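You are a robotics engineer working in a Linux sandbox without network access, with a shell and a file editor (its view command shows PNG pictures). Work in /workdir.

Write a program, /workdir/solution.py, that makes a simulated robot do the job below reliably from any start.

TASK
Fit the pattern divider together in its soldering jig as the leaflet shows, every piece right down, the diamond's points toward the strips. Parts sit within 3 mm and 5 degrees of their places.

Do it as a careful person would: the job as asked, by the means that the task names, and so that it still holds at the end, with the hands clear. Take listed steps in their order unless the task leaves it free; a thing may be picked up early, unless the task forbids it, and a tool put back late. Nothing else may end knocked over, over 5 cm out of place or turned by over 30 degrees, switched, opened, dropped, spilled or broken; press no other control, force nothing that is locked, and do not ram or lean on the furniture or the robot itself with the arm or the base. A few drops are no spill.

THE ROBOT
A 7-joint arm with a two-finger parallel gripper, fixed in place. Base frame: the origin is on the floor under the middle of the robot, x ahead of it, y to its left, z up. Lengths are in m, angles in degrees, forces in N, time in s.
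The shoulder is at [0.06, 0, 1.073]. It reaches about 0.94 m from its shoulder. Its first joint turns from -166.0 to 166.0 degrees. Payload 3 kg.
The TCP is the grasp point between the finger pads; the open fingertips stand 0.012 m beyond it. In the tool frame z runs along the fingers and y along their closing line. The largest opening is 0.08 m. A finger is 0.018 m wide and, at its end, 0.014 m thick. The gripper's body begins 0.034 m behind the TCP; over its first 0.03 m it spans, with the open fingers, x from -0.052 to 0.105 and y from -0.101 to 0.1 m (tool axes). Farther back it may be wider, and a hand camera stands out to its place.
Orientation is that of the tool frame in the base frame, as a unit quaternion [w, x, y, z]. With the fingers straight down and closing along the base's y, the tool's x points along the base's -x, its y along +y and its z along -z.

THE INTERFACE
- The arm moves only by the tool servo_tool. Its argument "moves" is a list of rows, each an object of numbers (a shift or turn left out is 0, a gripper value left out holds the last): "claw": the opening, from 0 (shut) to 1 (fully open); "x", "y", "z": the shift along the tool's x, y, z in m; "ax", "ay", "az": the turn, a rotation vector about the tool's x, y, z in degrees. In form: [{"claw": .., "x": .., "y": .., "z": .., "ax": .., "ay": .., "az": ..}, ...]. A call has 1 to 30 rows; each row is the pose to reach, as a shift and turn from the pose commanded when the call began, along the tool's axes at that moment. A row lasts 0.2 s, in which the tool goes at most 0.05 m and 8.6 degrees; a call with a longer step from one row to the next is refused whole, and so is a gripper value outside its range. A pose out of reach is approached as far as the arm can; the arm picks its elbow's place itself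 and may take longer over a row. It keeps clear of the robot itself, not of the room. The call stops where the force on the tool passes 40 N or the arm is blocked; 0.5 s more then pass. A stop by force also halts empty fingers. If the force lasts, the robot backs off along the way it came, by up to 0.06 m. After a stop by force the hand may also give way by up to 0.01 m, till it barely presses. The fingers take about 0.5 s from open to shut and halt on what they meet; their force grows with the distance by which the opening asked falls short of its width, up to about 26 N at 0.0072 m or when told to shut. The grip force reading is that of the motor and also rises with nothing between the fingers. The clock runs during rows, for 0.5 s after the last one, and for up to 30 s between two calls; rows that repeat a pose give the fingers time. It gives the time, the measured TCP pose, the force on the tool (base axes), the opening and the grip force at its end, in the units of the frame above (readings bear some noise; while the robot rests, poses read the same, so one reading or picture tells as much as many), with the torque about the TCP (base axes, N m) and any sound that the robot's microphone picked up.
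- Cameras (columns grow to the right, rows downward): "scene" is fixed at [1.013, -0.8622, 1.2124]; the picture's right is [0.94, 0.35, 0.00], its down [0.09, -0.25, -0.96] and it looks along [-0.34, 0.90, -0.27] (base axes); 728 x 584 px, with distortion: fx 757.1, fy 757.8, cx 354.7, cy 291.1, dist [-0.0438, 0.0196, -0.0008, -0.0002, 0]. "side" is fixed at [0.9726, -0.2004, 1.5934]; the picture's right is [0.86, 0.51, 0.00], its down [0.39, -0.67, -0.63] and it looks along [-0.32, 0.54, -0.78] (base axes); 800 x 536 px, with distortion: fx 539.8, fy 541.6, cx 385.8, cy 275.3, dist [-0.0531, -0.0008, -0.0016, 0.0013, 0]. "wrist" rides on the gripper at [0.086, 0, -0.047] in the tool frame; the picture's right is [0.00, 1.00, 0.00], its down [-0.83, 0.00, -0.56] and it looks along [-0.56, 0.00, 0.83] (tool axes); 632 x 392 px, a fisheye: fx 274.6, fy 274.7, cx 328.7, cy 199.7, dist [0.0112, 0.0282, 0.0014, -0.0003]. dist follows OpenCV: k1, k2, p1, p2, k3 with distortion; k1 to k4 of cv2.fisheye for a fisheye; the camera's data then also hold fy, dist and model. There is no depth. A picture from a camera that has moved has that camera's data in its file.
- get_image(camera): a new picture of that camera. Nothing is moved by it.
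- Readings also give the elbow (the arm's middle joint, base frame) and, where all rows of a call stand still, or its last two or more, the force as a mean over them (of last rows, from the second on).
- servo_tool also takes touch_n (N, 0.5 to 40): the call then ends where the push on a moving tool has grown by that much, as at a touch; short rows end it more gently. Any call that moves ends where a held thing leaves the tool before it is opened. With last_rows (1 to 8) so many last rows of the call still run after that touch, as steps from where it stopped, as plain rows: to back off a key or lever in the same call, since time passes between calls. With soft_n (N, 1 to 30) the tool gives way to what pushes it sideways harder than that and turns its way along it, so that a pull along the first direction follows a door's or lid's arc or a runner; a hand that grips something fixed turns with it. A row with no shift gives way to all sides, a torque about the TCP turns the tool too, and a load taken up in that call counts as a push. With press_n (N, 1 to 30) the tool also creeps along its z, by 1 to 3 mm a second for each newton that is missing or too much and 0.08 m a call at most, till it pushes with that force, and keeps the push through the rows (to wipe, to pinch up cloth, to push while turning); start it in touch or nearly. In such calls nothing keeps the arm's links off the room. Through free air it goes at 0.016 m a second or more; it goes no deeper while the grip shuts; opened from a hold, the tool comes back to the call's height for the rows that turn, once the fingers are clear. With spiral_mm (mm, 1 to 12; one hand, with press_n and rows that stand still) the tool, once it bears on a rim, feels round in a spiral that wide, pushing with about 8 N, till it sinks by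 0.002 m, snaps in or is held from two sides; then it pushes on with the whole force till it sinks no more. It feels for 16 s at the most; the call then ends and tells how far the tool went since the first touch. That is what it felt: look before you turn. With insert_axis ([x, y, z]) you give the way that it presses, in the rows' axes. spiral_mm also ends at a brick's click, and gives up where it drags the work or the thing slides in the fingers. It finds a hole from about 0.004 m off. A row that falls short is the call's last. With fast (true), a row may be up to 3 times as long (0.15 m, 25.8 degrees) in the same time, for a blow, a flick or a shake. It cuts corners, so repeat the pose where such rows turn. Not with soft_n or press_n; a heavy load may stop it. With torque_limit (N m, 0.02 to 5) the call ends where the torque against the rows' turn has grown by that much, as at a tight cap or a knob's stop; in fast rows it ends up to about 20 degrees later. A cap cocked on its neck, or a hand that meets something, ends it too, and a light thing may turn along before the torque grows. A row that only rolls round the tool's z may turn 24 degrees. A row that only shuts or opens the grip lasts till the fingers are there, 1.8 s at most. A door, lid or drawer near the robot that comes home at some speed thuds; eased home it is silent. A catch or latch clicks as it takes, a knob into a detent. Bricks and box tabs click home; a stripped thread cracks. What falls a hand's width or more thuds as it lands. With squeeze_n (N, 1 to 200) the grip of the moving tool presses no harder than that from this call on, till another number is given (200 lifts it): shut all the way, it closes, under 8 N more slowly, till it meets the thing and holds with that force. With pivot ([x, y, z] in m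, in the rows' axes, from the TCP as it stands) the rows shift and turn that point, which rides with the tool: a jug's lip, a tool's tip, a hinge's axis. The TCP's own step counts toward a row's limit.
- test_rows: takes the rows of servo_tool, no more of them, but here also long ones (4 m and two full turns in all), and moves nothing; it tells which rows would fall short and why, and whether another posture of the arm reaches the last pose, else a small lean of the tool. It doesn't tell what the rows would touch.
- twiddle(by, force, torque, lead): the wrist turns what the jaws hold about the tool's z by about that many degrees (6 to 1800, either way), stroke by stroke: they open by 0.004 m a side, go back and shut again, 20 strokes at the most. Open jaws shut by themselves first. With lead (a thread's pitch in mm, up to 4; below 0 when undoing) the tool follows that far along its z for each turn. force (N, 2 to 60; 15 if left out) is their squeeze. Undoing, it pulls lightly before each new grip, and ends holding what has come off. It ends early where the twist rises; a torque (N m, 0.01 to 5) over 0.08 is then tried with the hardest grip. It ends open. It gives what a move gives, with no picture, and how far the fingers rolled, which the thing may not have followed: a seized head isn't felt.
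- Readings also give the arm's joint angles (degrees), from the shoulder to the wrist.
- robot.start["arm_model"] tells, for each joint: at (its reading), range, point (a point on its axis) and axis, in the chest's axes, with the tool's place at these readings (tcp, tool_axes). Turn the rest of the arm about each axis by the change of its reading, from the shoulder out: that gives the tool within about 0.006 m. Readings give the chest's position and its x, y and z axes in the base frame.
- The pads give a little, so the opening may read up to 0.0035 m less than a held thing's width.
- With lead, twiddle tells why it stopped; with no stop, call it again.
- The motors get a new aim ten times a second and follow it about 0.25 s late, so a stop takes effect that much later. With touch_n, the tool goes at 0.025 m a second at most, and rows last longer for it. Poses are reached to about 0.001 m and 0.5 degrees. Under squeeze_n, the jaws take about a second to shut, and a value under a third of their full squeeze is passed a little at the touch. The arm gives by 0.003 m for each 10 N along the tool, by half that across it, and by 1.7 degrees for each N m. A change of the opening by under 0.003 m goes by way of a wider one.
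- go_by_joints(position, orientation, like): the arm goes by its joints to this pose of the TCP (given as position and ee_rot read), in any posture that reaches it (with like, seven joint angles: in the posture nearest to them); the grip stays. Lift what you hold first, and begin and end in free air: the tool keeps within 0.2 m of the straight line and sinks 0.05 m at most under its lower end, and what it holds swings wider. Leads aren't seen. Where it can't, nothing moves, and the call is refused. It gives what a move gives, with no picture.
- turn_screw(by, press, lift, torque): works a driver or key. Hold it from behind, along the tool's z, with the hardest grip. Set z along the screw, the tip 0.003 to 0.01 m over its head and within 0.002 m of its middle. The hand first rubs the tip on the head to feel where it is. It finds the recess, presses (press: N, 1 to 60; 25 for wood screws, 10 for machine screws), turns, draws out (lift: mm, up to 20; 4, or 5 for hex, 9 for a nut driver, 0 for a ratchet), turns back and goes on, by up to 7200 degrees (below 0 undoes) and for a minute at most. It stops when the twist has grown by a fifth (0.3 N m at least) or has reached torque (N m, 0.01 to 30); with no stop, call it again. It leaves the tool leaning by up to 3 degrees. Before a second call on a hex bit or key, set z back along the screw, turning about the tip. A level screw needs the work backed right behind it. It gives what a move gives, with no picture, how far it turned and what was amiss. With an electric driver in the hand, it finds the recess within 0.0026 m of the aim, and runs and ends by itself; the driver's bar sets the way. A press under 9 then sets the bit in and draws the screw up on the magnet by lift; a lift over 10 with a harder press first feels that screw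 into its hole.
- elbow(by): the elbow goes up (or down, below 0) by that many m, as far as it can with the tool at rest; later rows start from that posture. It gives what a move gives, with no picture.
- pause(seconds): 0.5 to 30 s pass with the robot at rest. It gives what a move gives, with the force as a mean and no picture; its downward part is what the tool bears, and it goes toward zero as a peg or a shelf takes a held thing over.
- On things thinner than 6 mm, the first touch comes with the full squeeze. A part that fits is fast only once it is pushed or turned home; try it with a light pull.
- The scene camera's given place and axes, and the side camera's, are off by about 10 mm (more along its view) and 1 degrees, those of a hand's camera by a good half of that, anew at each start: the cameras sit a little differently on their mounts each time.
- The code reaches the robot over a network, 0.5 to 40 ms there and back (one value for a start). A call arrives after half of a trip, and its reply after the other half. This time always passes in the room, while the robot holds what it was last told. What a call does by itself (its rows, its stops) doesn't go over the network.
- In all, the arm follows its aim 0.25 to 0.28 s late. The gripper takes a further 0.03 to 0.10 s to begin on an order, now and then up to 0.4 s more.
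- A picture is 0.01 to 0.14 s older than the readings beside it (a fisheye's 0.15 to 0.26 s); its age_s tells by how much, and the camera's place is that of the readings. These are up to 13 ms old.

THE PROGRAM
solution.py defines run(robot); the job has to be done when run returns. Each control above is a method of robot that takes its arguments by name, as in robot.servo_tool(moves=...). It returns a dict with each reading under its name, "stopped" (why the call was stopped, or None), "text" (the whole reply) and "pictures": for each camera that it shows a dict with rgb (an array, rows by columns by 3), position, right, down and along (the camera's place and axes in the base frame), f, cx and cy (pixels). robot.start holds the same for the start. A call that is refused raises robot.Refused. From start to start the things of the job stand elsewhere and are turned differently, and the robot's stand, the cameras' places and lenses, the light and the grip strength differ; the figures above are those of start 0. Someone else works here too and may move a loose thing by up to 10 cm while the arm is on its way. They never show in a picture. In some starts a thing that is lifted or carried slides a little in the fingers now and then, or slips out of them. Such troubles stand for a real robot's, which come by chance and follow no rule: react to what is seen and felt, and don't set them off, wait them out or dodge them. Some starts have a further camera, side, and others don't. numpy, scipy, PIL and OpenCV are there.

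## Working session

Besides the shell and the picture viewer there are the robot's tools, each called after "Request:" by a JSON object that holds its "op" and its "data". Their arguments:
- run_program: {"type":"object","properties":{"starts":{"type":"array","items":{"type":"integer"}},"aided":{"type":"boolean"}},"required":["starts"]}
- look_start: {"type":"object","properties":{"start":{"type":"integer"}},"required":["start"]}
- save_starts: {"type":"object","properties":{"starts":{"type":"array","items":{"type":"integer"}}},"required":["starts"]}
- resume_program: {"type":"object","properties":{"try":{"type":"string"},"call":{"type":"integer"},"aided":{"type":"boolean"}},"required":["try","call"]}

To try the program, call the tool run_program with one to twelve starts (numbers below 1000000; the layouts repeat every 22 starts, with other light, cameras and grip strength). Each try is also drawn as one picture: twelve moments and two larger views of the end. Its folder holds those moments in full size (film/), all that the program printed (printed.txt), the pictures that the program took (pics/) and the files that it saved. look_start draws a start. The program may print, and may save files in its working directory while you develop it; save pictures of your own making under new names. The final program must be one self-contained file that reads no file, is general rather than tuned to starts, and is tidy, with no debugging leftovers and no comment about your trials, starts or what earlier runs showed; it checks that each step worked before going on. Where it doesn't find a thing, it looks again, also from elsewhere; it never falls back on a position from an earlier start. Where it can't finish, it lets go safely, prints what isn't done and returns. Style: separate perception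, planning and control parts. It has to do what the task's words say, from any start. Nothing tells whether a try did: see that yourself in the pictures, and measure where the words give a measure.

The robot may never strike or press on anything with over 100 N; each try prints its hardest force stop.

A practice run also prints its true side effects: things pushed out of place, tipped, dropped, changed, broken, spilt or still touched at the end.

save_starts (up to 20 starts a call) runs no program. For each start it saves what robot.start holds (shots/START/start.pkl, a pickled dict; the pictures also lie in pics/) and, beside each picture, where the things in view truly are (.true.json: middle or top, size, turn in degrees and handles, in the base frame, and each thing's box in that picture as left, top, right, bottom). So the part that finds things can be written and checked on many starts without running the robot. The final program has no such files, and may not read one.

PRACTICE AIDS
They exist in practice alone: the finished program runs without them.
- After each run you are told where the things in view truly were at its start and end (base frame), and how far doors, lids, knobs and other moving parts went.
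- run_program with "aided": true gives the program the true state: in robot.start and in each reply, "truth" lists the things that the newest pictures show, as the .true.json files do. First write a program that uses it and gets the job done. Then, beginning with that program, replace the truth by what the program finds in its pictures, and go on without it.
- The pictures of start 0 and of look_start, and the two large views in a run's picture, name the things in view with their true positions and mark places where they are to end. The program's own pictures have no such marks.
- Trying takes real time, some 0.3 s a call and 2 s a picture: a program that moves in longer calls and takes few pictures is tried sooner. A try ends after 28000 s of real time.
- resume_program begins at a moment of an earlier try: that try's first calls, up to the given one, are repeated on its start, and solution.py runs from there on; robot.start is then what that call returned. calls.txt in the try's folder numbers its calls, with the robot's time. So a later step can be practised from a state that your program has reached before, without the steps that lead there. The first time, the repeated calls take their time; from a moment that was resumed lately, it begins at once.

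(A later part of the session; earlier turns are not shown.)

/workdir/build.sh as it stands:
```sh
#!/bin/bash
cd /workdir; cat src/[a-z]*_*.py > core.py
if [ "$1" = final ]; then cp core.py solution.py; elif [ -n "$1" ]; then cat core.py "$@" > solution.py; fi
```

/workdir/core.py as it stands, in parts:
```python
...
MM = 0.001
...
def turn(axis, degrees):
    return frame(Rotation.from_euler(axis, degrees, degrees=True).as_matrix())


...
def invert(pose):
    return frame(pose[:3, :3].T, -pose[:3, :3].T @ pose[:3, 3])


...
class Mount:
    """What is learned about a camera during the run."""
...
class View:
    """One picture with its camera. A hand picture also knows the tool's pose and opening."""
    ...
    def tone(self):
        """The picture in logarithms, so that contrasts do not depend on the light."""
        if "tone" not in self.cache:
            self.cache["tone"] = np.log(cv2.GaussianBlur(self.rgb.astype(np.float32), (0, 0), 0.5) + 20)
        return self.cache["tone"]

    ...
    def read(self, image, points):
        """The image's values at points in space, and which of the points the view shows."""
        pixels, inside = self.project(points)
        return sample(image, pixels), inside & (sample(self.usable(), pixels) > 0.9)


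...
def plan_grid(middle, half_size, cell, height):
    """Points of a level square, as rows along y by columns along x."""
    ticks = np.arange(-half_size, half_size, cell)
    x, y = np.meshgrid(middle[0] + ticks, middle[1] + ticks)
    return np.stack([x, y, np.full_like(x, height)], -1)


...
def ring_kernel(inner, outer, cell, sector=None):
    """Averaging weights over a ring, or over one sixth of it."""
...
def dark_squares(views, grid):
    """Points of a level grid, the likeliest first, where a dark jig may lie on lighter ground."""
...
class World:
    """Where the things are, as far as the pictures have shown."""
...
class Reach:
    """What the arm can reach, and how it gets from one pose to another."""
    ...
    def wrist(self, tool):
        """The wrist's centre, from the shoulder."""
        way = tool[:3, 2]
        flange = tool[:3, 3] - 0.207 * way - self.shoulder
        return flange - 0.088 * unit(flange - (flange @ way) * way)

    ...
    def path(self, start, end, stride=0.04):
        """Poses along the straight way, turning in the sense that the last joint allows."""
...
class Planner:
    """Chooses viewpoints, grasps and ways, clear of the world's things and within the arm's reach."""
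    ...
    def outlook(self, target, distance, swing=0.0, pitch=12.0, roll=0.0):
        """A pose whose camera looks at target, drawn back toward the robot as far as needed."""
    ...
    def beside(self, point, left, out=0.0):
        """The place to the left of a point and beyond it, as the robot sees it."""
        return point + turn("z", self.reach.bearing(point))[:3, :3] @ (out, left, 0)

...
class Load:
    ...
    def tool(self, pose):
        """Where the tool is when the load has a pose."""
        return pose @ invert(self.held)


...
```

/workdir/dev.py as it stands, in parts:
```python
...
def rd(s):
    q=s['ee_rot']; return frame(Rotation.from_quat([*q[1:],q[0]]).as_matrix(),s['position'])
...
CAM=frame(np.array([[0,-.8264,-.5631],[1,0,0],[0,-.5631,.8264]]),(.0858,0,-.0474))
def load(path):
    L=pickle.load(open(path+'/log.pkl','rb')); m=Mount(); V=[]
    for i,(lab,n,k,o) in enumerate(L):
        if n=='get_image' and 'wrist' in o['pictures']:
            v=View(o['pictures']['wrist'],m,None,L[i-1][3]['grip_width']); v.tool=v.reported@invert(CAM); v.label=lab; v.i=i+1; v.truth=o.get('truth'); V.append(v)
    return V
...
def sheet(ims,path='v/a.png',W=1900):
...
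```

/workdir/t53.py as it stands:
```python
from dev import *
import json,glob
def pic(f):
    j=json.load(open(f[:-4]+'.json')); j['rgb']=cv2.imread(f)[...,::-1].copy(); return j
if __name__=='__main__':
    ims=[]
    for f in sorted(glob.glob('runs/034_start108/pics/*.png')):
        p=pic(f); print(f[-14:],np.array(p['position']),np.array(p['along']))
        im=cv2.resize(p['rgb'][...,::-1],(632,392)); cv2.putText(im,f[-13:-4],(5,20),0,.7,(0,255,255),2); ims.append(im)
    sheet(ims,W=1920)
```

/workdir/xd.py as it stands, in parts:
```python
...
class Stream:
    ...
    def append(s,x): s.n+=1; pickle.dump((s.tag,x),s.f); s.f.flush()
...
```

```bash
cd /workdir && cat src/f_control.py
```

```text
# =============================================================================================
# Control
# =============================================================================================

class Mishap(Exception):
    """A step did not go as it should; the things around a place need a new look."""

    def __init__(self, what, place):
        super().__init__(what)
        self.place = np.array(place)


class Arm:
    """Moves the tool to poses in the base frame, and takes its pictures."""

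    def __init__(self, robot):
        self.robot = robot
        self.reach = Reach(robot.start)
        self.mount = Mount()
        self.bias = np.zeros(3)         # of the position readings, against the camera's poses
        self.reply = robot.start

    @property
    def pose(self):
        w, x, y, z = self.reply["ee_rot"]
        return frame(Rotation.from_quat([x, y, z, w]).as_matrix(), self.reply["position"] - self.bias)

    @property
    def place(self):
        return self.pose[:3, 3]

    @property
    def opening(self):
        return self.reply["grip_width"]

    def rows(self, poses, opening=None):
        rows = []
        for local in invert(self.pose) @ np.array(poses):
            spin = Rotation.from_matrix(local[:3, :3]).as_rotvec(degrees=True)
            rows.append(dict(zip(("x", "y", "z", "ax", "ay", "az"), map(float, (*local[:3, 3], *spin)))))
            if opening is not None:
                rows[-1]["claw"] = float(np.clip(opening / FULL_OPENING, 0, 1))
        return rows

    def move(self, *goals, stride=0.04, opening=None, rest=0, **options):
        """Go straight from goal to goal and rest some rows at the last. Returns why it stopped, or None."""
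        poses = [self.pose]
        for goal in goals:
            poses += self.reach.path(poses[-1], goal, stride)
        del poses[0]
        while poses:
            batch, poses = poses[:20], poses[20:]
            batch += [] if poses else batch[-1:] * rest
            self.reply = self.robot.servo_tool(moves=self.rows(batch, opening), **options)
            if self.reply["stopped"]:
                break
        return self.reply["stopped"]

    def feel(self, goal, force, stride=2 * MM):
        """Go slowly toward a goal until the push has grown by a force."""
        return self.move(goal, stride=stride, touch_n=force)

    def land(self, tool, force, beyond):
        """Feel downward for something hard that is expected at a pose. True if it is met."""
        return bool(self.feel(raised(tool, 4 * MM), force, 4 * MM) or self.feel(raised(tool, -beyond), force, MM))

    def settle(self, goal, tolerance=0.5 * MM, tries=2):
        """Take out what is left of the way to a near goal."""
        for _ in range(tries):
            distance, angle = separation(self.pose, goal)
            if distance < tolerance and angle < 0.4:
                break
            self.move(goal, stride=4 * MM, rest=1, touch_n=8)

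    def grip(self, opening, squeeze=FULL_SQUEEZE, **options):
        rows = [{"claw": float(opening / FULL_OPENING)}] * 3
        self.reply = self.robot.servo_tool(moves=rows, squeeze_n=squeeze, **options)

    def look(self):
        self.reply = self.robot.pause(seconds=0.6)
        picture = self.robot.get_image(camera="wrist")["pictures"]["wrist"]
        return View(picture, self.mount, self.pose, self.opening)


@dataclass
class Load:
    """What the fingers hold."""
    shape: Shape
    held: np.ndarray        # its pose in the tool's frame

    def tool(self, pose):
        """Where the tool is when the load has a pose."""
        return pose @ invert(self.held)


PROBES = [(0, 0), (0, 0)] + [(radius * np.cos(angle), radius * np.sin(angle))
                             for radius, count in ((0.9 * MM, 6), (1.7 * MM, 10), (2.6 * MM, 12))
                             for angle in 2 * np.pi * (np.arange(count) + 0.25) / count]


class Hands:
    """The skills of the job. Each checks its outcome and raises a Mishap if that is amiss."""

    def __init__(self, arm, world, planner):
        self.arm, self.world, self.planner = arm, world, planner
        self.load = None
        self.origin = None      # where the last part was taken

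    def check_load(self):
        if self.load and self.arm.opening < 0.6 * MM:
            load, self.load = self.load, None
            raise Mishap(f"the {load.shape.name} is not in the fingers", self.arm.place)

    def go(self, *goals, **options):
        """A move through free air."""
        stopped = self.arm.move(*goals, **options)
        if stopped and "left the tool" in stopped and not self.load:
            stopped = self.arm.move(goals[-1], **options)
        if stopped and self.load:
            self.arm.grip(0)
        self.check_load()
        if stopped:
            raise Mishap(f"the arm was stopped: {stopped}", self.arm.place)

    def travel(self, goal, opening=None, descend=True):
        """Up, over the things and down to the goal, or only to a safe height above it."""
        load = self.load and self.load.shape.boxes.placed(self.load.held)
        way = self.planner.way(self.arm.pose, goal, max(opening or 0, self.arm.opening), load)
        if way[0][2, 3] > self.arm.place[2] + 4 * MM:
            self.go(way[0], stride=0.012 if load else 0.03)
        self.go(*way[1:], opening=opening, rest=1)
        if descend and way[-1][2, 3] > goal[2, 3] + MM:
            self.go(goal, stride=0.02)

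    def look_from(self, tools):
        views = []
        for tool in tools:
            self.travel(tool, None if self.load else FULL_OPENING)
            views.append(self.arm.look())
        return views

    def approach(self, plan):
        """Look at the part from just before its grasp. False if it proves to lie a little otherwise."""
        part, before = plan.part, plan.pick @ shift(z=-APPROACH)
        self.origin = part.place
        self.travel(before, plan.grasp.opening)
        if not self.world.confirm(part, [self.arm.look()]):
            self.world.forget(part)
            raise Mishap(f"the {part.shape.name} is no longer where it was", part.place)
        distance, angle = separation(before, plan.pick @ shift(z=-APPROACH))
        return distance < 6 * MM and angle < 10

    def take(self, plan):
        arm, part, grasp = self.arm, plan.part, plan.grasp
        pick = plan.pick
        self.go(pick @ shift(z=-0.024), stride=0.015, rest=1)
        arm.feel(pick @ shift(z=-6 * MM), 5, stride=4 * MM)
        flat = part.shape in STRIPS and grasp.width > 5 * MM
        arm.feel(*((pick @ shift(z=2 * MM), 3, MM) if flat else (pick, 5)))
        if separation(arm.pose, pick)[0] > 4 * MM:
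            part.misses += 1
            self.withdraw()
            raise Mishap(f"the fingers met something before they were around the {part.shape.name}", part.place)
        step = difference(np.eye(4), invert(arm.pose) @ pick) * (1, 0, 1, 0, 1, 0)
        bearing = {"press_n": 2} if flat and arm.reply["stopped"] else {}
        arm.grip(0, 10 if grasp.shallow else FULL_SQUEEZE, **bearing)
        self.world.forget(part)
        self.load = Load(part.shape, nudge(np.eye(4), step) @ invert(grasp.hold))
        self.check_load()
        if not -4 * MM < arm.opening - grasp.width < 1.6 * MM or self.world.in_jig(part) and self.caught():
            self.let_go()
            part.misses += 1
            self.world.parts.append(part)
            raise Mishap(f"the fingers closed on something other than the {part.shape.name} as it lay", part.place)

    def caught(self):
        """Whether a small lift meets with more than a part's weight. If so, the lift is undone."""
        start = self.arm.pose
        self.go(raised(start, 5 * MM), stride=2 * MM, rest=3)
        heavy = self.arm.reply["ft_force"][2] < -2.5
        if heavy:
            self.arm.feel(start, 8)
        return heavy

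    def withdraw(self):
        self.arm.move(self.arm.pose @ shift(z=-0.035), stride=0.012)

    def let_go(self, gap=8 * MM):
        self.arm.grip(min(self.arm.opening + gap, FULL_OPENING))
        self.load = None
        self.withdraw()

    def inspect(self):
        """See how the load sits in the fingers. Returns the view and the load's boxes in it."""
        load, view = self.load, self.arm.look()
        self.check_load()
        held = self.world.in_hand(load.shape, load.held, view)
        if held is not None:
            step = difference(load.held, held) * (1, 1, 1, 0, 1, 0)
            if load.shape in STRIPS and abs(step[2]) < 4 * MM:
                step *= (0.5, 0, 0, 0, abs(step[4]) > 0.02, 0)
            load.held = nudge(load.held, step)
        return view, load.shape.boxes.placed(view.tool @ load.held)

    def feel_underside(self, goal, rim):
        """Set a held strip down beside its slots, to learn how far it hangs below the fingers."""
        arm, load = self.arm, self.load
        inward = np.sign(apply(invert(goal), self.world.jig[:3, 3])[1])
        beside = load.tool(goal @ shift(8 * MM, 8 * MM * inward, rim))
        height = max(arm.place[2] - beside[2, 3], 0) + 0.016
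        self.go(raised(arm.pose, height + beside[2, 3] - arm.place[2]), raised(beside, height), stride=0.01)
        if arm.land(beside, 3, 8 * MM):
            load.held = nudge(load.held, np.r_[arm.pose[:3, :3].T @ UP * (beside[2, 3] - arm.place[2]), 0, 0, 0])
        self.go(raised(arm.pose, 5 * MM), stride=5 * MM)

    def lower(self, tool, rim, drop, firm):
        """Lower the load past the rim toward the tool's pose. True if it gets there, or to its drop."""
        arm = self.arm
        if not arm.feel(raised(tool, rim + 2.5 * MM), 3, stride=5 * MM):
            arm.settle(raised(tool, rim + 2 * MM))
            if self.load.shape in STRIPS:
                arm.feel(raised(tool, -3 * MM), 4)
                if arm.place[2] - tool[2, 3] > 1.5 * MM:
                    arm.feel(raised(tool, -3 * MM), 10, stride=1.5 * MM)
            elif not arm.feel(raised(tool, rim - 3.5 * MM), 3 if firm else 1.5, stride=0.5 * MM):
                arm.feel(raised(tool, drop or -3 * MM), 6)
        self.check_load()
        return arm.place[2] - tool[2, 3] < drop + 2.5 * MM

    def insert(self, goal, rim, drop, sight, probes=PROBES[:14]):
        """Put the load in at goal, feeling for the way in, and let it go. False if it stays on the rim."""
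        arm, load = self.arm, self.load
        for attempt, offset in enumerate(probes):
            if attempt:
                sight = self.inspect()
            if load.shape in STRIPS and attempt in (2, 8):
                self.feel_underside(goal, rim)
            aim = shift(*self.world.play(load.shape, goal, *sight)) @ goal @ shift(*offset)
            if self.lower(load.tool(aim), rim, drop, attempt > 8):
                self.let_go()
                return True
            self.go(raised(arm.pose, max(load.tool(goal)[2, 3] + rim - arm.place[2], 0) + 6 * MM), stride=5 * MM)
        return False

    def hover(self, goal, rim):
        self.travel(raised(self.load.tool(goal), rim + 0.02), descend=False)
        return self.inspect()

    def seat(self, plan):
        """Carry the load to its seat and put it in; if that fails, find the jig anew and try for longer."""
        world, shape = self.world, self.load.shape
        seat, rim, drop = invert(world.jig) @ plan.goal, RIM[shape], plan.grasp.drop
        goal, sight = plan.goal, self.hover(plan.goal, rim)
        if not (world.jig_in_place(*sight) and self.insert(goal, rim, drop, sight, PROBES[:5])):
            if not world.follow_jig(self.look_from(self.planner.circuit(world.jig[:3, 3]))):
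                raise Mishap("the jig is no longer where it was", world.jig[:3, 3])
            goal = world.jig @ seat
            if not self.insert(goal, rim, drop, self.hover(goal, rim), PROBES[:14] if shape in STRIPS else PROBES):
                raise Mishap(f"the {shape.name} does not go into its seat", goal[:3, 3])
        world.parts.append(Part(shape, goal, []))

    def set_down(self, goal, gap=0.014):
        """Lower the load till it touches, about at the goal, and let it go."""
        tool = self.load.tool(goal)
        self.travel(raised(tool, 0.018))
        self.arm.land(tool, 3, 8 * MM)
        self.check_load()
        self.arm.grip(min(self.arm.opening + gap, FULL_OPENING))
        self.load = None

    def park(self, goal):
        strip = self.load.shape in STRIPS
        if strip and self.arm.opening < 5 * MM:
            upright = self.load.tool(goal)
            goal = raised(upright @ turn("x", 15), 0.02) @ self.load.held
        self.set_down(goal, 0.05 if strip else 0.014)
        self.withdraw()

    def erect(self, plan):
        """Tip a flat strip over the rails' ends between the fingers, and close these, which stands it up."""
        arm, shape = self.arm, self.load.shape
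        end = min(self.planner.rail_ends(), key=lambda pose: np.linalg.norm((pose - plan.goal)[:3, 3]))
        self.set_down(plan.goal, CAGE - arm.opening)
        yaw = 0 if arm.pose[:3, 0] @ end[:3, 0] < 0 else 180
        tool, outward = end @ shift(0, LAY_INSET, FINGERTIP) @ stance(yaw), -end[:3, 1]
        arm.feel(raised(tool, 6 * MM), 5)
        arm.land(tool, 3, 3 * MM)
        if arm.place[2] < tool[2, 3] + 3 * MM:
            tool[:3, 3] += outward * LAY_INSET + UP * (arm.place[2] + 0.7 * MM - tool[2, 3])
            for beyond in (5.5 * MM, 8 * MM):
                arm.move(raised(arm.pose, tool[2, 3] - arm.place[2]), shift(*outward * beyond) @ tool,
                         stride=2 * MM, opening=CAGE, rest=3, touch_n=6)
                arm.feel(shift(*-outward * MM) @ tool, 5)
                arm.grip(9 * MM, squeeze=4)
                if arm.opening < 12 * MM:
                    arm.move(shift(*outward * MM + UP * 0.013) @ tool, stride=4 * MM, rest=1)
                    arm.grip(0)
                    break
                arm.grip(CAGE)
        if not 0.7 * MM < arm.opening < 4 * MM:
            self.let_go(max(CAGE - arm.opening, 4 * MM))
            raise Mishap(f"the {shape.name} did not stand up", end[:3, 3])
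        standing = end @ shift(0, -MM, PART_HEIGHT / 2) @ turn("z", yaw)
        step = difference(np.eye(4), invert(arm.pose) @ standing @ DOWN) * (1, 0, 1, 0, 1, 0)
        self.load = Load(shape, nudge(np.eye(4), step) @ DOWN)

    def drag(self, stroke):
        """Bear on a part with the fingertips and draw it along. It has to be looked for afterward."""
        arm, part = self.arm, stroke.part
        self.origin = part.place
        self.travel(raised(stroke.start, 0.035), stroke.opening)
        part.misses += 1
        if not arm.land(stroke.start, 3, 0.012):
            self.withdraw()
            raise Mishap(f"the {part.shape.name} is not felt where it was seen", part.place)
        end = raised(stroke.end, arm.place[2] - stroke.start[2, 3])
        arm.move(arm.pose, rest=2, press_n=5)
        arm.move(end, stride=max(separation(arm.pose, end)[0] / 19, 3 * MM), rest=2, press_n=5)
        self.withdraw()
        self.world.forget(part)

    def press_home(self, part, seat):
        """Push a part that stands a little high in its seat right down."""
        arm, shape = self.arm, part.shape
        level = seat[2, 3] + shape.skin[:, 2].max()
        for tool in self.planner.pressing(part):
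            self.travel(raised(tool, 0.025), 0.0)
            arm.land(tool, 12, hand_boxes(0.0).placed(tool).bottom() - level + 6 * MM)
            height = hand_boxes(0.0).placed(arm.pose).bottom() - level
            self.withdraw()
            if height > 2 * MM:
                part.misses += 1
                raise Mishap(f"the {shape.name} does not go right down", part.place)
        part.pose, part.views, part.presses = seat, [], part.presses + 1
```

```bash
cd /workdir && sed -n 1,200p src/c_percep.py; grep -n "def outlook" -A32 src/e_plan.py; grep -n "def beside" -A10 src/e_plan.py; ls shots; ls runs/034_start108/pics
```

```text
# =============================================================================================
# Perception: pictures and the hand camera's calibration
# =============================================================================================

@dataclass
class Mount:
    """What is learned about a camera during the run."""
    error: np.ndarray = field(default_factory=lambda: np.eye(4))    # its true pose in the reported
    grey: np.ndarray = field(default_factory=lambda: np.zeros(2))   # the hues of a grey thing


class View:
    """One picture with its camera. A hand picture also knows the tool's pose and opening."""

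    def __init__(self, picture, mount=None, tool=None, opening=0.0):
        self.rgb = np.asarray(picture["rgb"], np.uint8)
        axes = np.array([picture["right"], picture["down"], picture["along"]], float).T
        self.reported = frame(Rotation.from_matrix(axes).as_matrix(), picture["position"])
        self.mount, self.tool, self.opening = mount or Mount(), tool, opening
        self.focal = np.array([picture["f"], picture.get("fy", picture["f"])])
        self.centre = np.array([picture["cx"], picture["cy"]])
        self.dist = np.array(picture.get("dist", np.zeros(5)), float)
        self.fisheye = picture.get("model") == "fisheye"
        self.blind = None       # a picture that is 1 where the view is to be ignored
        self.cache = {}

    @property
    def camera(self):
        return self.reported @ self.mount.error

    @property
    def eye(self):
        return self.camera[:3, 3]

    def lens(self, angle):
        return 1 + sum(k * angle ** (2 * i + 2) for i, k in enumerate(self.dist[:4]))

    def project(self, points):
        """Pixels of the points, and which of them lie inside the picture."""
        local = apply(invert(self.camera), points)
        radius = np.maximum(np.hypot(local[..., 0], local[..., 1]), 1e-9)
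        angle = np.arctan2(radius, local[..., 2])
        if self.fisheye:
            spread = angle * self.lens(angle)
        else:
            slope = np.tan(np.minimum(angle, 1.2))
            spread = slope * (1 + self.dist[0] * slope ** 2 + self.dist[1] * slope ** 4)
        pixels = local[..., :2] * (spread / radius)[..., None] * self.focal + self.centre
        inside = (angle < 1.08) & np.all((pixels > 2) & (pixels < np.array(self.rgb.shape[1::-1]) - 3), -1)
        return pixels, inside if self.blind is None else inside & (sample(self.blind, pixels) == 0)

    def rays(self, pixels):
        """Directions of fisheye pixels, in camera axes."""
        offset = (pixels - self.centre) / self.focal
        spread = angle = np.linalg.norm(offset, axis=-1, keepdims=True)
        for _ in range(8):
            angle = spread / self.lens(angle)
        return np.concatenate([unit(offset) * np.sin(angle), np.cos(angle)], -1)

    def hand(self):
        """What of the hand may stand in the picture."""
        if self.tool is None:
            return Boxes()
        if "hand" not in self.cache:
            body = Boxes.spanning((-30, 30, -104, 104, -70, -33))
            self.cache["hand"] = Boxes.union([finger_boxes(self.opening, 1.5 * MM), body])
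        return self.cache["hand"].placed(self.tool)

    def usable(self):
        """A picture that is 1 where the scene shows, and 0 at the hand and the lens's rim."""
        if "usable" not in self.cache:
            mask = np.ones(self.rgb.shape[:2], np.float32)
            if self.tool is not None:
                rows, columns = np.mgrid[0:mask.shape[0]:4, 0:mask.shape[1]:4]
                rays = self.rays(np.stack([columns, rows], -1).reshape(-1, 2) + 1.5)
                hidden = self.hand().hide(apply(self.camera, rays * 0.25), self.eye) | (rays[:, 2] < 0.47)
                hidden = ndimage.binary_dilation(hidden.reshape(rows.shape), iterations=2)
                mask -= np.kron(hidden, np.ones((4, 4)))[:mask.shape[0], :mask.shape[1]]
            self.cache["usable"] = mask
        return self.cache["usable"]

    def tone(self):
        """The picture in logarithms, so that contrasts do not depend on the light."""
        if "tone" not in self.cache:
            self.cache["tone"] = np.log(cv2.GaussianBlur(self.rgb.astype(np.float32), (0, 0), 0.5) + 20)
        return self.cache["tone"]

    def hues(self):
        """Redness and yellowness of each pixel."""
        logs = np.log(cv2.GaussianBlur(self.rgb.astype(np.float32), (0, 0), 0.7) + 4)
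        return (logs[..., :2] - logs[..., 1:] - self.mount.grey).astype(np.float32)

    def colour(self, name):
        """How well each pixel matches a material, from 0 to 1."""
        if name not in self.cache:
            red, yellow = np.moveaxis(self.hues(), -1, 0)
            margins = {"copper": (red - 0.5, yellow - 0.45 * red, 1.7 * red - yellow),
                       "red": (red - 0.7, 0.45 * red - yellow),
                       "brass": (yellow - 0.65, yellow - 1.7 * red),
                       "tin": (0.22 - red, 0.3 - yellow)}[name]
            self.cache[name] = np.clip(np.min(margins, axis=0) / 0.15 + 0.5, 0, 1)
        return self.cache[name]

    def discounting(self, colour, boxes):
        """A copy of the view in which a colour is unknown wherever the boxes account for it."""
        mask = np.zeros(self.rgb.shape[:2], np.uint8)
        for pixels, inside in zip(*self.project(boxes.corners())):
            if inside.any():
                cv2.fillConvexPoly(mask, cv2.convexHull(np.round(pixels).astype(np.int32)), 1)
        other, known = copy.copy(self), cv2.dilate(mask, None, iterations=2)
        other.cache = {**self.cache, colour: np.where(known, np.nan, self.colour(colour))}
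        return other

    def read_colour(self, colour, points):
        values, seen = self.read(self.colour(colour), points)
        return np.nan_to_num(values), seen & ~np.isnan(values)

    def slopes(self):
        """Products of the tones' gradients: along columns squared, mixed, along rows squared."""
        if "slopes" not in self.cache:
            x, y = (cv2.Sobel(self.tone(), -1, *order, scale=1 / 8) for order in ((1, 0), (0, 1)))
            self.cache["slopes"] = np.stack([np.sum(a * b, 2) for a, b in ((x, x), (x, y), (y, y))], -1)
        return self.cache["slopes"]

    def read(self, image, points):
        """The image's values at points in space, and which of the points the view shows."""
        pixels, inside = self.project(points)
        return sample(image, pixels), inside & (sample(self.usable(), pixels) > 0.9)


def sample(image, pixels):
    """The image's values at pixels of any shape, interpolated."""
    flat = np.asarray(pixels, np.float32).reshape(-1, 2)
    padded = np.pad(flat, ((0, 1024 - len(flat) % 1024), (0, 0))).reshape(-1, 1024, 2)
    values = cv2.remap(image, padded, None, cv2.INTER_LINEAR, borderMode=cv2.BORDER_REPLICATE)
    return values.reshape(-1, *image.shape[2:])[:len(flat)].reshape(*np.shape(pixels)[:-1], *image.shape[2:])


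def plan_grid(middle, half_size, cell, height):
    """Points of a level square, as rows along y by columns along x."""
    ticks = np.arange(-half_size, half_size, cell)
    x, y = np.meshgrid(middle[0] + ticks, middle[1] + ticks)
    return np.stack([x, y, np.full_like(x, height)], -1)


def features(view, middle):
    """Small marks around middle, seen from above: their places on the level, rays and looks."""
    if "features" not in view.cache:
        grid = plan_grid(middle, 0.36, 0.75 * MM, middle[2])
        plan, seen = view.read(cv2.cvtColor(view.rgb, cv2.COLOR_RGB2GRAY), grid)
        sift = cv2.SIFT_create(2500, contrastThreshold=0.008)
        keys, looks = sift.detectAndCompute(plan, ndimage.minimum_filter(seen, 15).astype(np.uint8))
        small = [i for i, key in enumerate(keys) if key.size < 10]
        view.cache["features"] = None
        if len(small) > 2:
            spots = sample(grid.astype(np.float32), np.array([keys[i].pt for i in small]) - 0.25)
            view.cache["features"] = spots, view.rays(view.project(spots)[0]), looks[small]
    return view.cache["features"]


def calibrate_mount(views, middle):
    """Set the views' mount so that marks around middle agree between them. Returns the marks' places."""
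    cameras, rays = [], []
    for one, other in itertools.combinations([view for view in views if features(view, middle)], 2):
        (spots, ways, looks), (other_spots, other_ways, other_looks) = (features(v, middle) for v in (one, other))
        for best, second in cv2.BFMatcher().knnMatch(looks, other_looks, k=2):
            i, j = best.queryIdx, best.trainIdx
            if best.distance < 0.72 * second.distance and np.linalg.norm(spots[i] - other_spots[j]) < 0.12:
                cameras.append((one.reported, other.reported))
                rays.append((ways[i], other_ways[j]))
    if len(rays) < 60:
        return np.zeros((0, 3))
    cameras, rays = np.array(cameras), np.array(rays)

    def sight_lines(step):
        poses = cameras @ nudge(np.eye(4), step)
        ways = np.einsum("nkij,nkj->nki", poses[..., :3, :3], rays)
        return poses[:, 0, :3, 3], poses[:, 1, :3, 3] - poses[:, 0, :3, 3], ways[:, 0], ways[:, 1]

    def misses(step):
        _, base, first, second = sight_lines(step)
        lever = np.sqrt(np.sum(np.cross(base, first) ** 2 + np.cross(base, second) ** 2, axis=1))
        return np.sum(base * np.cross(first, second), axis=1) / lever * views[0].focal[0]

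    step, usual = np.zeros(6), np.array([4, 4, 10, 8, 8, 8]) * 0.001
    for scale in (5, 1, 0.3):
        step = optimize.least_squares(lambda s: np.r_[misses(s), 0.15 * s / usual], step, loss="cauchy",
                                      f_scale=scale, x_scale=MM).x
    views[0].mount.error = nudge(np.eye(4), step)
    for view in views:
        view.cache.pop("usable", None)
    eye, base, first, second = sight_lines(step)
    normal = np.cross(first, second)
    depth = np.sum(np.cross(base, second) * normal, axis=1) / np.sum(normal ** 2, axis=1)
    good = (np.abs(misses(step)) < 0.5) & (np.linalg.norm(normal, axis=1) > 0.3)
    marks = (eye + first * depth[:, None])[good]
    return marks[cKDTree(marks).query_ball_point(marks, 0.015, return_length=True) > 3]

201:    def outlook(self, target, distance, swing=0.0, pitch=12.0, roll=0.0):
202-        """A pose whose camera looks at target, drawn back toward the robot as far as needed."""
203-        tool = stance(self.reach.bearing(target) + swing, pitch, roll)
204-        tool[:3, 3] = target - tool[:3, :3] @ (CAMERA_PLACE + CAMERA_AXIS * distance)
205-        hand, points = hand_boxes(FULL_OPENING), self.world.points()
206-        for _ in range(40):
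207-            if self.reach.spare(tool) > 0.025 and hand.placed(tool).headroom(points, 0.04) < 0:
208-                break
209-            tool = shift(*0.01 * unit(self.reach.shoulder - tool[:3, 3])) @ tool
210-        return tool
211-
212-    def circuit(self, target):
213-        """Four viewpoints around a place; each call gives slightly other ones."""
214-        distance, offset = next(self.variety)
215-        return [self.outlook(target, distance, swing + offset, pitch)
216-                for swing, pitch in ((-65, 4), (0, 28), (0, -12), (65, 4))]
217-
218-    def beside(self, point, left, out=0.0):
219-        """The place to the left of a point and beyond it, as the robot sees it."""
220-        return point + turn("z", self.reach.bearing(point))[:3, :3] @ (out, left, 0)
221-
222-    def way(self, start, end, opening, load=None, margin=0.02):
223-        """Poses from over start to over end, as high as the hand and its load (boxes) need."""
224-        poses = [start] + self.reach.path(start, end, 0.03)
225-        if self.world.jig is None:
226-            return poses
227-        moving, points, rises = Boxes.union([hand_boxes(opening), load or Boxes()]), self.world.points(), []
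228-        for pose in poses:
229-            boxes, near = moving.placed(pose), np.linalg.norm(points[:, :2] - pose[:2, 3], axis=1) < 0.22
230-            rises.append(max(boxes.headroom(points[near], margin), self.world.ground + margin - boxes.bottom(), 0))
231-        heights = np.array([pose[2, 3] for pose in poses])
232-        needed = np.where(np.array(rises) > 0, heights + rises, -np.inf)
233-        cruise = np.maximum(ndimage.maximum_filter1d(needed, 3, mode="nearest"), heights)
218:    def beside(self, point, left, out=0.0):
219-        """The place to the left of a point and beyond it, as the robot sees it."""
220-        return point + turn("z", self.reach.bearing(point))[:3, :3] @ (out, left, 0)
221-
222-    def way(self, start, end, opening, load=None, margin=0.02):
223-        """Poses from over start to over end, as high as the hand and its load (boxes) need."""
224-        poses = [start] + self.reach.path(start, end, 0.03)
225-        if self.world.jig is None:
226-            return poses
227-        moving, points, rises = Boxes.union([hand_boxes(opening), load or Boxes()]), self.world.points(), []
228-        for pose in poses:
0
1
10
108
11
12
13
14
15
16
17
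18
19
2
20
21
22
23
3
35
37
4
42
5
6
64
7
8
9
000_scene.json
000_scene.png
000_side.json
000_side.png
000_wrist.json
000_wrist.png
003_wrist.json
003_wrist.png
007_wrist.json
007_wrist.png
011_wrist.json
011_wrist.png
014_wrist.json
014_wrist.png
019_wrist.json
019_wrist.png
024_wrist.json
024_wrist.png
```

```bash
cd /workdir && ./build.sh >/dev/null; cat > t54.py <<'E'
from t53 import *
S=pickle.load(open('shots/108/start.pkl','rb'))
T=json.load(open(glob.glob('shots/108/pics/*wrist.true.json')[0])) if glob.glob('shots/108/pics/*wrist.true.json') else None
for f in glob.glob('shots/108/pics/*.true.json'):
    T=json.load(open(f)); T=T if isinstance(T,list) else T.get('things',T)
    for t in T:
        if 'jig' in t['name']: J=np.array(t['centre']); print(f,t)
ims=[]
for n in ('007','014','024'):
    v=View(pic(f'runs/034_start108/pics/{n}_wrist.png'),Mount(),None,0.08); v.tool=v.reported@invert(CAM)
    grid=plan_grid(J,0.35,8*MM,0.77); cell=8*MM
    tones,seen=v.read(v.tone(),grid)
    light, seen = tones[..., 0], seen.astype(np.float32)
    def mean(values, kernel):
        share = cv2.filter2D(seen, -1, kernel, borderType=cv2.BORDER_CONSTANT)
        total = cv2.filter2D(values * seen, -1, kernel, borderType=cv2.BORDER_CONSTANT)
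        return np.where(share > 0.3, total / np.maximum(share, 0.3), np.nan)
    disc = ring_kernel(0, 0.08, cell)
    c=grid.shape[0]//2
    inner=mean(light,disc); sp=np.sqrt(np.maximum(mean(light ** 2, disc) - inner ** 2, 0))
    print(n,'inner',inner[c,c],'spread',sp[c,c],'around',[round(float(mean(light, ring_kernel(0.135, 0.17, cell, k))[c,c]),2) for k in range(6)])
    print('   rgb-tones inner',[round(float(mean(tones[...,i].copy(),disc)[c,c]),2) for i in range(3)],'ring',[round(float(mean(tones[...,i].copy(),ring_kernel(.135,.17,cell))[c,c]),2) for i in range(3)])
    g=plan_grid(J,0.35,1.2*MM,0.77); im,s=v.read(v.rgb,g); im=np.ascontiguousarray((im*s[...,None])[::-1,:,::-1]); ims.append(im)
sheet(ims)
E
python3 t54.py
```

```text
shots/108/pics/000_wrist.true.json {'name': 'soldering jig', 'centre': [0.58, 0.414, 0.765], 'size': [0.216, 0.2, 0.032], 'yaw': -138.0, 'tilt': 0, 'foot_top_z': [0.749, 0.781], 'box': [297, 138, 465, 288]}
shots/108/pics/000_side.true.json {'name': 'soldering jig', 'centre': [0.58, 0.414, 0.765], 'size': [0.216, 0.2, 0.032], 'yaw': -138.0, 'tilt': 0, 'foot_top_z': [0.749, 0.781], 'box': [330, 221, 458, 329]}
shots/108/pics/000_scene.true.json {'name': 'soldering jig', 'centre': [0.58, 0.414, 0.765], 'size': [0.216, 0.2, 0.032], 'yaw': -138.0, 'tilt': 0, 'foot_top_z': [0.749, 0.781], 'box': [309, 308, 417, 347]}
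007 inner 4.63036 spread 0.085615076 around [5.31, 5.25, 4.9, 4.62, 4.92, 5.25]
   rgb-tones inner [4.63, 4.55, 4.48] ring [5.04, 4.83, 4.53]
014 inner 4.605311 spread 0.07779471 around [5.28, 5.2, 4.74, 4.57, 4.87, 5.21]
   rgb-tones inner [4.61, 4.53, 4.46] ring [4.99, 4.79, 4.49]
024 inner 4.6873264 spread 0.0717624 around [5.17, 5.33, 4.91, 4.63, 4.93, 5.22]
   rgb-tones inner [4.69, 4.61, 4.54] ring [5.04, 4.84, 4.54]
```

View /workdir/v/a.png

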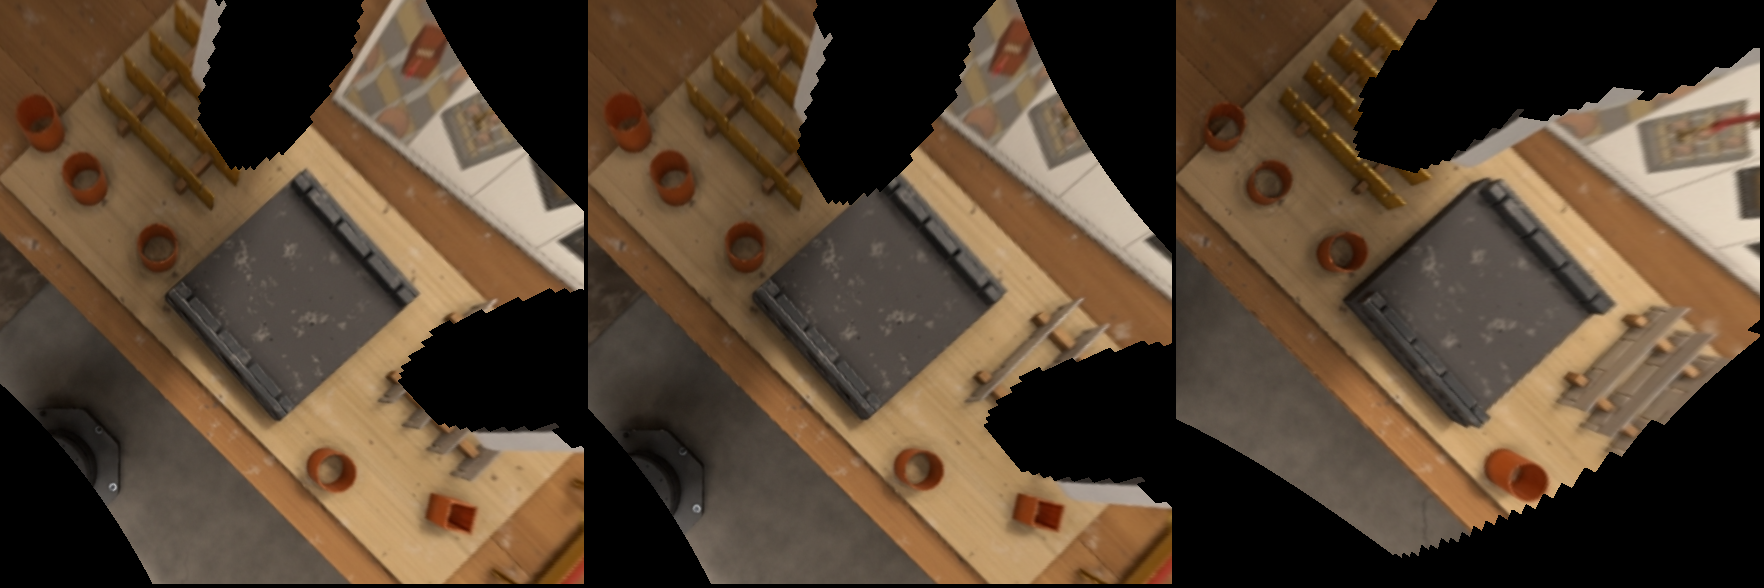

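Request:
{"op": "save_starts", "data": {"starts": [500,501,502,503,504,505,506,507,508,509,510,511,512,513,514,515,516,517,518,519]}}

```text
shots/500: start.pkl, pics/000_scene.true.json, pics/000_wrist.true.json, pics/000_side.true.json
shots/501: start.pkl, pics/000_scene.true.json, pics/000_wrist.true.json, pics/000_side.true.json
shots/502: start.pkl, pics/000_scene.true.json, pics/000_wrist.true.json, pics/000_side.true.json
shots/503: start.pkl, pics/000_scene.true.json, pics/000_wrist.true.json, pics/000_side.true.json
shots/504: start.pkl, pics/000_scene.true.json, pics/000_wrist.true.json, pics/000_side.true.json
shots/505: start.pkl, pics/000_scene.true.json, pics/000_wrist.true.json, pics/000_side.true.json
shots/506: start.pkl, pics/000_scene.true.json, pics/000_wrist.true.json, pics/000_side.true.json
shots/507: start.pkl, pics/000_scene.true.json, pics/000_wrist.true.json, pics/000_side.true.json
shots/508: start.pkl, pics/000_scene.true.json, pics/000_wrist.true.json, pics/000_side.true.json
shots/509: start.pkl, pics/000_scene.true.json, pics/000_wrist.true.json, pics/000_side.true.json
shots/510: start.pkl, pics/000_scene.true.json, pics/000_wrist.true.json, pics/000_side.true.json
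shots/511: start.pkl, pics/000_scene.true.json, pics/000_wrist.true.json, pics/000_side.true.json
shots/512: start.pkl, pics/000_scene.true.json, pics/000_wrist.true.json, pics/000_side.true.json
shots/513: start.pkl, pics/000_scene.true.json, pics/000_wrist.true.json, pics/000_side.true.json
shots/514: start.pkl, pics/000_scene.true.json, pics/000_wrist.true.json, pics/000_side.true.json
shots/515: start.pkl, pics/000_scene.true.json, pics/000_wrist.true.json, pics/000_side.true.json
shots/516: start.pkl, pics/000_scene.true.json, pics/000_wrist.true.json, pics/000_side.true.json
shots/517: start.pkl, pics/000_scene.true.json, pics/000_wrist.true.json, pics/000_side.true.json
shots/518: start.pkl, pics/000_scene.true.json, pics/000_wrist.true.json, pics/000_side.true.json
shots/519: start.pkl, pics/000_scene.true.json, pics/000_wrist.true.json, pics/000_side.true.json
```

```bash
cd /workdir; python3 - <<'E'
import json,glob
for s in (20,42,64,108,0,22,1,23):
    T=json.load(open(f'shots/{s}/pics/000_scene.true.json')); T=T if isinstance(T,list) else T.get('things',T)
    print(s,[(t['centre'],t['yaw']) for t in T if 'jig' in t['name']])
E
ls -d runs/*/pics | wc -l; for d in runs/0[12]*_start*/ ; do echo -n "$(basename $d):$(ls $d/pics 2>/dev/null| wc -l) "; done; df -h . | tail -1
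```

```text
20 [([0.58, 0.414, 0.765], -138.0)]
42 [([0.58, 0.414, 0.765], -138.0)]
64 [([0.58, 0.414, 0.765], -138.0)]
108 [([0.58, 0.414, 0.765], -138.0)]
0 [([0.614, 0.395, 0.765], 136.0)]
22 [([0.614, 0.395, 0.765], 136.0)]
1 [([0.573, 0.389, 0.765], -45.0)]
23 [([0.573, 0.389, 0.765], -45.0)]
116
010_start1:248 010_start11:260 010_start2:254 010_start4:260 010_start5:248 010_start6:246 010_start7:254 010_start8:260 011_start0:92 012_start0:122 012_start3:166 013_start1:162 013_start2:136 013_start4:122 013_start5:204 013_start6:798 013_start7:124 013_start8:248 013_start9:124 014_start1:234 015_start1:92 016_start10:352 016_start5:468 016_start6:174 016_start7:218 017_start7:224 018_start12:360 018_start13:496 019_start13:72 020_start12:66 021_start14:126 021_start15:126 021_start17:130 021_start18:138 021_start19:148 021_start20:194 021_start21:128 022_start20:6 024_start20:46 025_start22:126 025_start23:136 025_start24:126 025_start25:134 025_start26:152 025_start27:98 025_start28:146 025_start29:144 025_start30:148 025_start31:104 025_start32:128 025_start33:130 026_start27:164 026_start29:128 026_start34:130 026_start35:160 026_start36:126 026_start37:128 026_start38:130 026_start39:136 027_start27:72 028_start27:108 029_start40:164 029_start41:180 029_start42:200 029_start43:162 029_start44:176 029_start45:212 /dev/vda        252G   12G   70G  15% /
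```

```bash
cd /workdir && ls shots | wc -l && ls runs/033_start100/pics | head -8 && cmp solution.py src_v033/solution.py 2>/dev/null; cat build.sh
```

```text
49
000_scene.json
000_scene.png
000_side.json
000_side.png
000_wrist.json
000_wrist.png
003_wrist.json
003_wrist.png
#!/bin/bash
cd /workdir; cat src/[a-z]*_*.py > core.py
if [ "$1" = final ]; then cp core.py solution.py; elif [ -n "$1" ]; then cat core.py "$@" > solution.py; fi
```

```bash
cd /workdir && cat > t55.py <<'E'
# jig finder regression: start pictures, first looks
from t53 import *
import core,sys
def truth(s):
    for f in glob.glob(f'shots/{s%22}/pics/*.true.json'):
        T=json.load(open(f)); T=T if isinstance(T,list) else T.get('things',T)
        for t in T:
            if 'jig' in t['name']: return np.array(t['centre']),t['yaw']
def votes_of(views,grid,measure,rank=0):
    cell = grid[0, 1, 0] - grid[0, 0, 0]
    votes = np.zeros(grid.shape[:2])
    for view in views:
        tones, seen = view.read(view.tone(), grid)
        light, seen = (tones@np.array(measure,'f4')), seen.astype(np.float32)
        def mean(values, kernel):
            share = cv2.filter2D(seen, -1, kernel, borderType=cv2.BORDER_CONSTANT)
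            total = cv2.filter2D(values * seen, -1, kernel, borderType=cv2.BORDER_CONSTANT)
            return np.where(share > 0.3, total / np.maximum(share, 0.3), np.nan)
        disc = ring_kernel(0, 0.08, cell)
        inner = mean(light, disc)
        spread = np.sqrt(np.maximum(mean(light ** 2, disc) - inner ** 2, 0))
        around = np.min([mean(light, ring_kernel(0.135, 0.17, cell, k)) for k in range(6)], axis=0)
        votes += np.fmax(around - inner - spread, 0)
    return votes
def judge(views,grid,J,measure,sh=None):
    v=votes_of(views,grid,measure); d=np.linalg.norm((grid-J)[...,:2],axis=2)
    if sh is not None:
        r=np.linalg.norm((grid-sh)[...,:2],axis=2); v=v*((r>.3)&(r<.9))
    k=np.unravel_index((v*(d<.12)).argmax(),v.shape)
    return v[k],(v*(d>.12)).max(),d[k]
M={'red':(1,0,0),'r+w':(2,0,-1),'r+2w':(3,0,-2),'r+3w':(4,0,-3),'w':(1,0,-1)}
def wrist(f):
    v=View(pic(f),Mount(),None,0.08); v.tool=v.reported@invert(CAM); return v
if __name__=='__main__':
    R={}
    for s in sorted(map(int,os.listdir('shots'))):
        S=pickle.load(open(f'shots/{s}/start.pkl','rb')); sh=Reach(S).shoulder; J,_=truth(s)
        V={n:View(p,tool=rd(S) if n=='wrist' else None,opening=.08) for n,p in S['pictures'].items()}
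        g=plan_grid(sh,1.05,8*MM,.77)
        for tag,vs in (('all',list(V.values())),('noside',[v for n,v in V.items() if n!='side'])):
            for m in M: R.setdefault((tag,m),[]).append((s,*judge(vs,g,J,M[m],sh)))
    for d in sorted(glob.glob('runs/0[1-3]*_start*')):
        F=sorted(glob.glob(d+'/pics/*_wrist.png')); s=int(d.split('start')[-1])
        if len(F)<4 or not F[1].endswith('003_wrist.png') or d[5:8] in ('010','011','014','015','019','020','022','023','024','027','028','030'): continue
        if s==108: F=[0,F[2]]
        J,_=truth(s); v=wrist(F[1]); 
        for m in M: R.setdefault(('look',m),[]).append((s,*judge([v],plan_grid(J,.45,8*MM,.77),J,M[m])))
    for k,r in R.items():
        r=np.array(r); print(k,len(r),'true min/5%%/med %.2f %.2f %.2f'%(r[:,1].min(),np.percentile(r[:,1],5),np.median(r[:,1])),'false max %.2f'%r[:,2].max(),'beaten',r[r[:,1]<=r[:,2],0].astype(int).tolist(),'weak',r[r[:,1]<.08,0].astype(int).tolist(),'dmax %.3f'%r[:,3].max())
E
time python3 t55.py
```

```text
('all', 'red') 49 true min/5%/med 0.07 0.15 0.50 false max 0.47 beaten [108, 519] weak [108] dmax 0.051
('all', 'r+w') 49 true min/5%/med 0.57 0.69 1.21 false max 0.37 beaten [] weak [] dmax 0.036
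('all', 'r+2w') 49 true min/5%/med 0.93 1.26 1.91 false max 0.37 beaten [] weak [] dmax 0.041
('all', 'r+3w') 49 true min/5%/med 1.34 1.74 2.64 false max 0.38 beaten [] weak [] dmax 0.055
('all', 'w') 49 true min/5%/med 0.35 0.48 0.64 false max 0.13 beaten [] weak [] dmax 0.041
('noside', 'red') 49 true min/5%/med 0.05 0.07 0.28 false max 0.23 beaten [511] weak [108, 511, 514] dmax 0.086
('noside', 'r+w') 49 true min/5%/med 0.17 0.49 0.73 false max 0.22 beaten [] weak [] dmax 0.075
('noside', 'r+2w') 49 true min/5%/med 0.26 0.70 1.15 false max 0.24 beaten [] weak [] dmax 0.066
('noside', 'r+3w') 49 true min/5%/med 0.44 0.91 1.53 false max 0.24 beaten [] weak [] dmax 0.058
('noside', 'w') 49 true min/5%/med 0.08 0.24 0.41 false max 0.09 beaten [] weak [6] dmax 0.050
('look', 'red') 65 true min/5%/med 0.00 0.17 0.35 false max 0.11 beaten [40] weak [40, 108] dmax 0.636
('look', 'r+w') 65 true min/5%/med 0.00 0.50 0.72 false max 0.19 beaten [40] weak [40] dmax 0.636
('look', 'r+2w') 65 true min/5%/med 0.00 0.87 1.08 false max 0.07 beaten [40] weak [40] dmax 0.636
('look', 'r+3w') 65 true min/5%/med 0.00 1.20 1.41 false max 0.11 beaten [40] weak [40] dmax 0.636
('look', 'w') 65 true min/5%/med 0.00 0.28 0.32 false max 0.02 beaten [40] weak [40] dmax 0.636
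real	2m3.256s
user	2m2.197s
sys	0m0.788s
```

```bash
cd /workdir && cat > t56.py <<'E'
from t55 import *
S=pickle.load(open('shots/108/start.pkl','rb')); reach=Reach(S); P=Planner(reach,World()); sh=reach.shoulder
v=wrist('runs/034_start108/pics/024_wrist.png')
place=sh+turn('z',70)[:3,:3]@np.array([.6,0,.77-sh[2]])
print('tool',v.tool[:3,3],'place',place)
sq=dark_squares([v],plan_grid(place,.45,8*MM,place[2])); print(sq)
for s in sq[:1]:
    g=P.outlook(P.beside(s,.22,-.08),.32,20,20); path=reach.path(v.tool,g,.04); print(g[:3,3],len(path),[mm(p[:3,3]) for p in path[11:15]])
place=sh+turn('z',-70)[:3,:3]@np.array([.6,0,.77-sh[2]])
g=P.outlook(P.beside(place,0,-.04),.36,0,18); path=reach.path(v.tool,g,.04); print(g[:3,3],len(path),[mm(p[:3,3]) for p in path[11:15]])
for f in sorted(glob.glob('runs/029_start40/pics/*wrist.png'))[:5]: print(f,pic(f)['position'],pic(f)['along'])
print(truth(40))
print([ (s,truth(s)[0][:2].tolist()) for s in range(22)])
E
python3 t56.py; ls runs/034_start108 runs/034_start108/film
```

```text
tool [0.244 0.496 1.046] place [0.265 0.564 0.77 ]
[[0.047 0.562 0.77 ]]
[-0.162  0.468  1.007] 11 []
[ 0.241 -0.496  1.045] 25 [array([ 242.3,   19.7, 1045.6]), array([ 242.2,  -20. , 1045.5]), array([ 242. ,  -59.7, 1045.5]), array([ 241.9,  -99.3, 1045.4])]
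runs/029_start40/pics/000_wrist.png [0.4077, -0.0803, 1.0711] [0.5626, -0.0012, -0.8267]
runs/029_start40/pics/003_wrist.png [0.556, -0.1654, 1.1165] [0.2653, -0.0945, -0.9595]
runs/029_start40/pics/007_wrist.png [0.6144, 0.0224, 1.0821] [0.2255, 0.1072, -0.9683]
runs/029_start40/pics/011_wrist.png [0.5238, -0.3066, 1.0801] [0.1343, -0.2044, -0.9697]
runs/029_start40/pics/015_wrist.png [0.5736, 0.1824, 1.1162] [0.2643, 0.0897, -0.9603]
(array([0.702, 0.288, 0.765]), 47.0)
[(0, [0.614, 0.395]), (1, [0.573, 0.389]), (2, [0.608, 0.354]), (3, [0.608, 0.424]), (4, [0.638, 0.371]), (5, [0.608, 0.424]), (6, [0.602, 0.448]), (7, [0.573, 0.389]), (8, [0.581, 0.353]), (9, [0.617, 0.375]), (10, [0.537, 0.424]), (11, [0.643, 0.318]), (12, [0.587, 0.392]), (13, [0.608, 0.424]), (14, [0.608, 0.424]), (15, [0.573, 0.389]), (16, [0.499, 0.366]), (17, [0.608, 0.424]), (18, [0.702, 0.288]), (19, [0.565, 0.383]), (20, [0.58, 0.414]), (21, [0.573, 0.46])]
runs/034_start108:
calls.txt
film
film.png
pics
printed.txt
solution.py

runs/034_start108/film:
00_0s.png
01_9s.png
02_9s.png
03_14s.png
04_14s.png
05_23s.png
06_23s.png
07_29s.png
08_29s.png
09_37s.png
10_37s.png
11_37s.png
```

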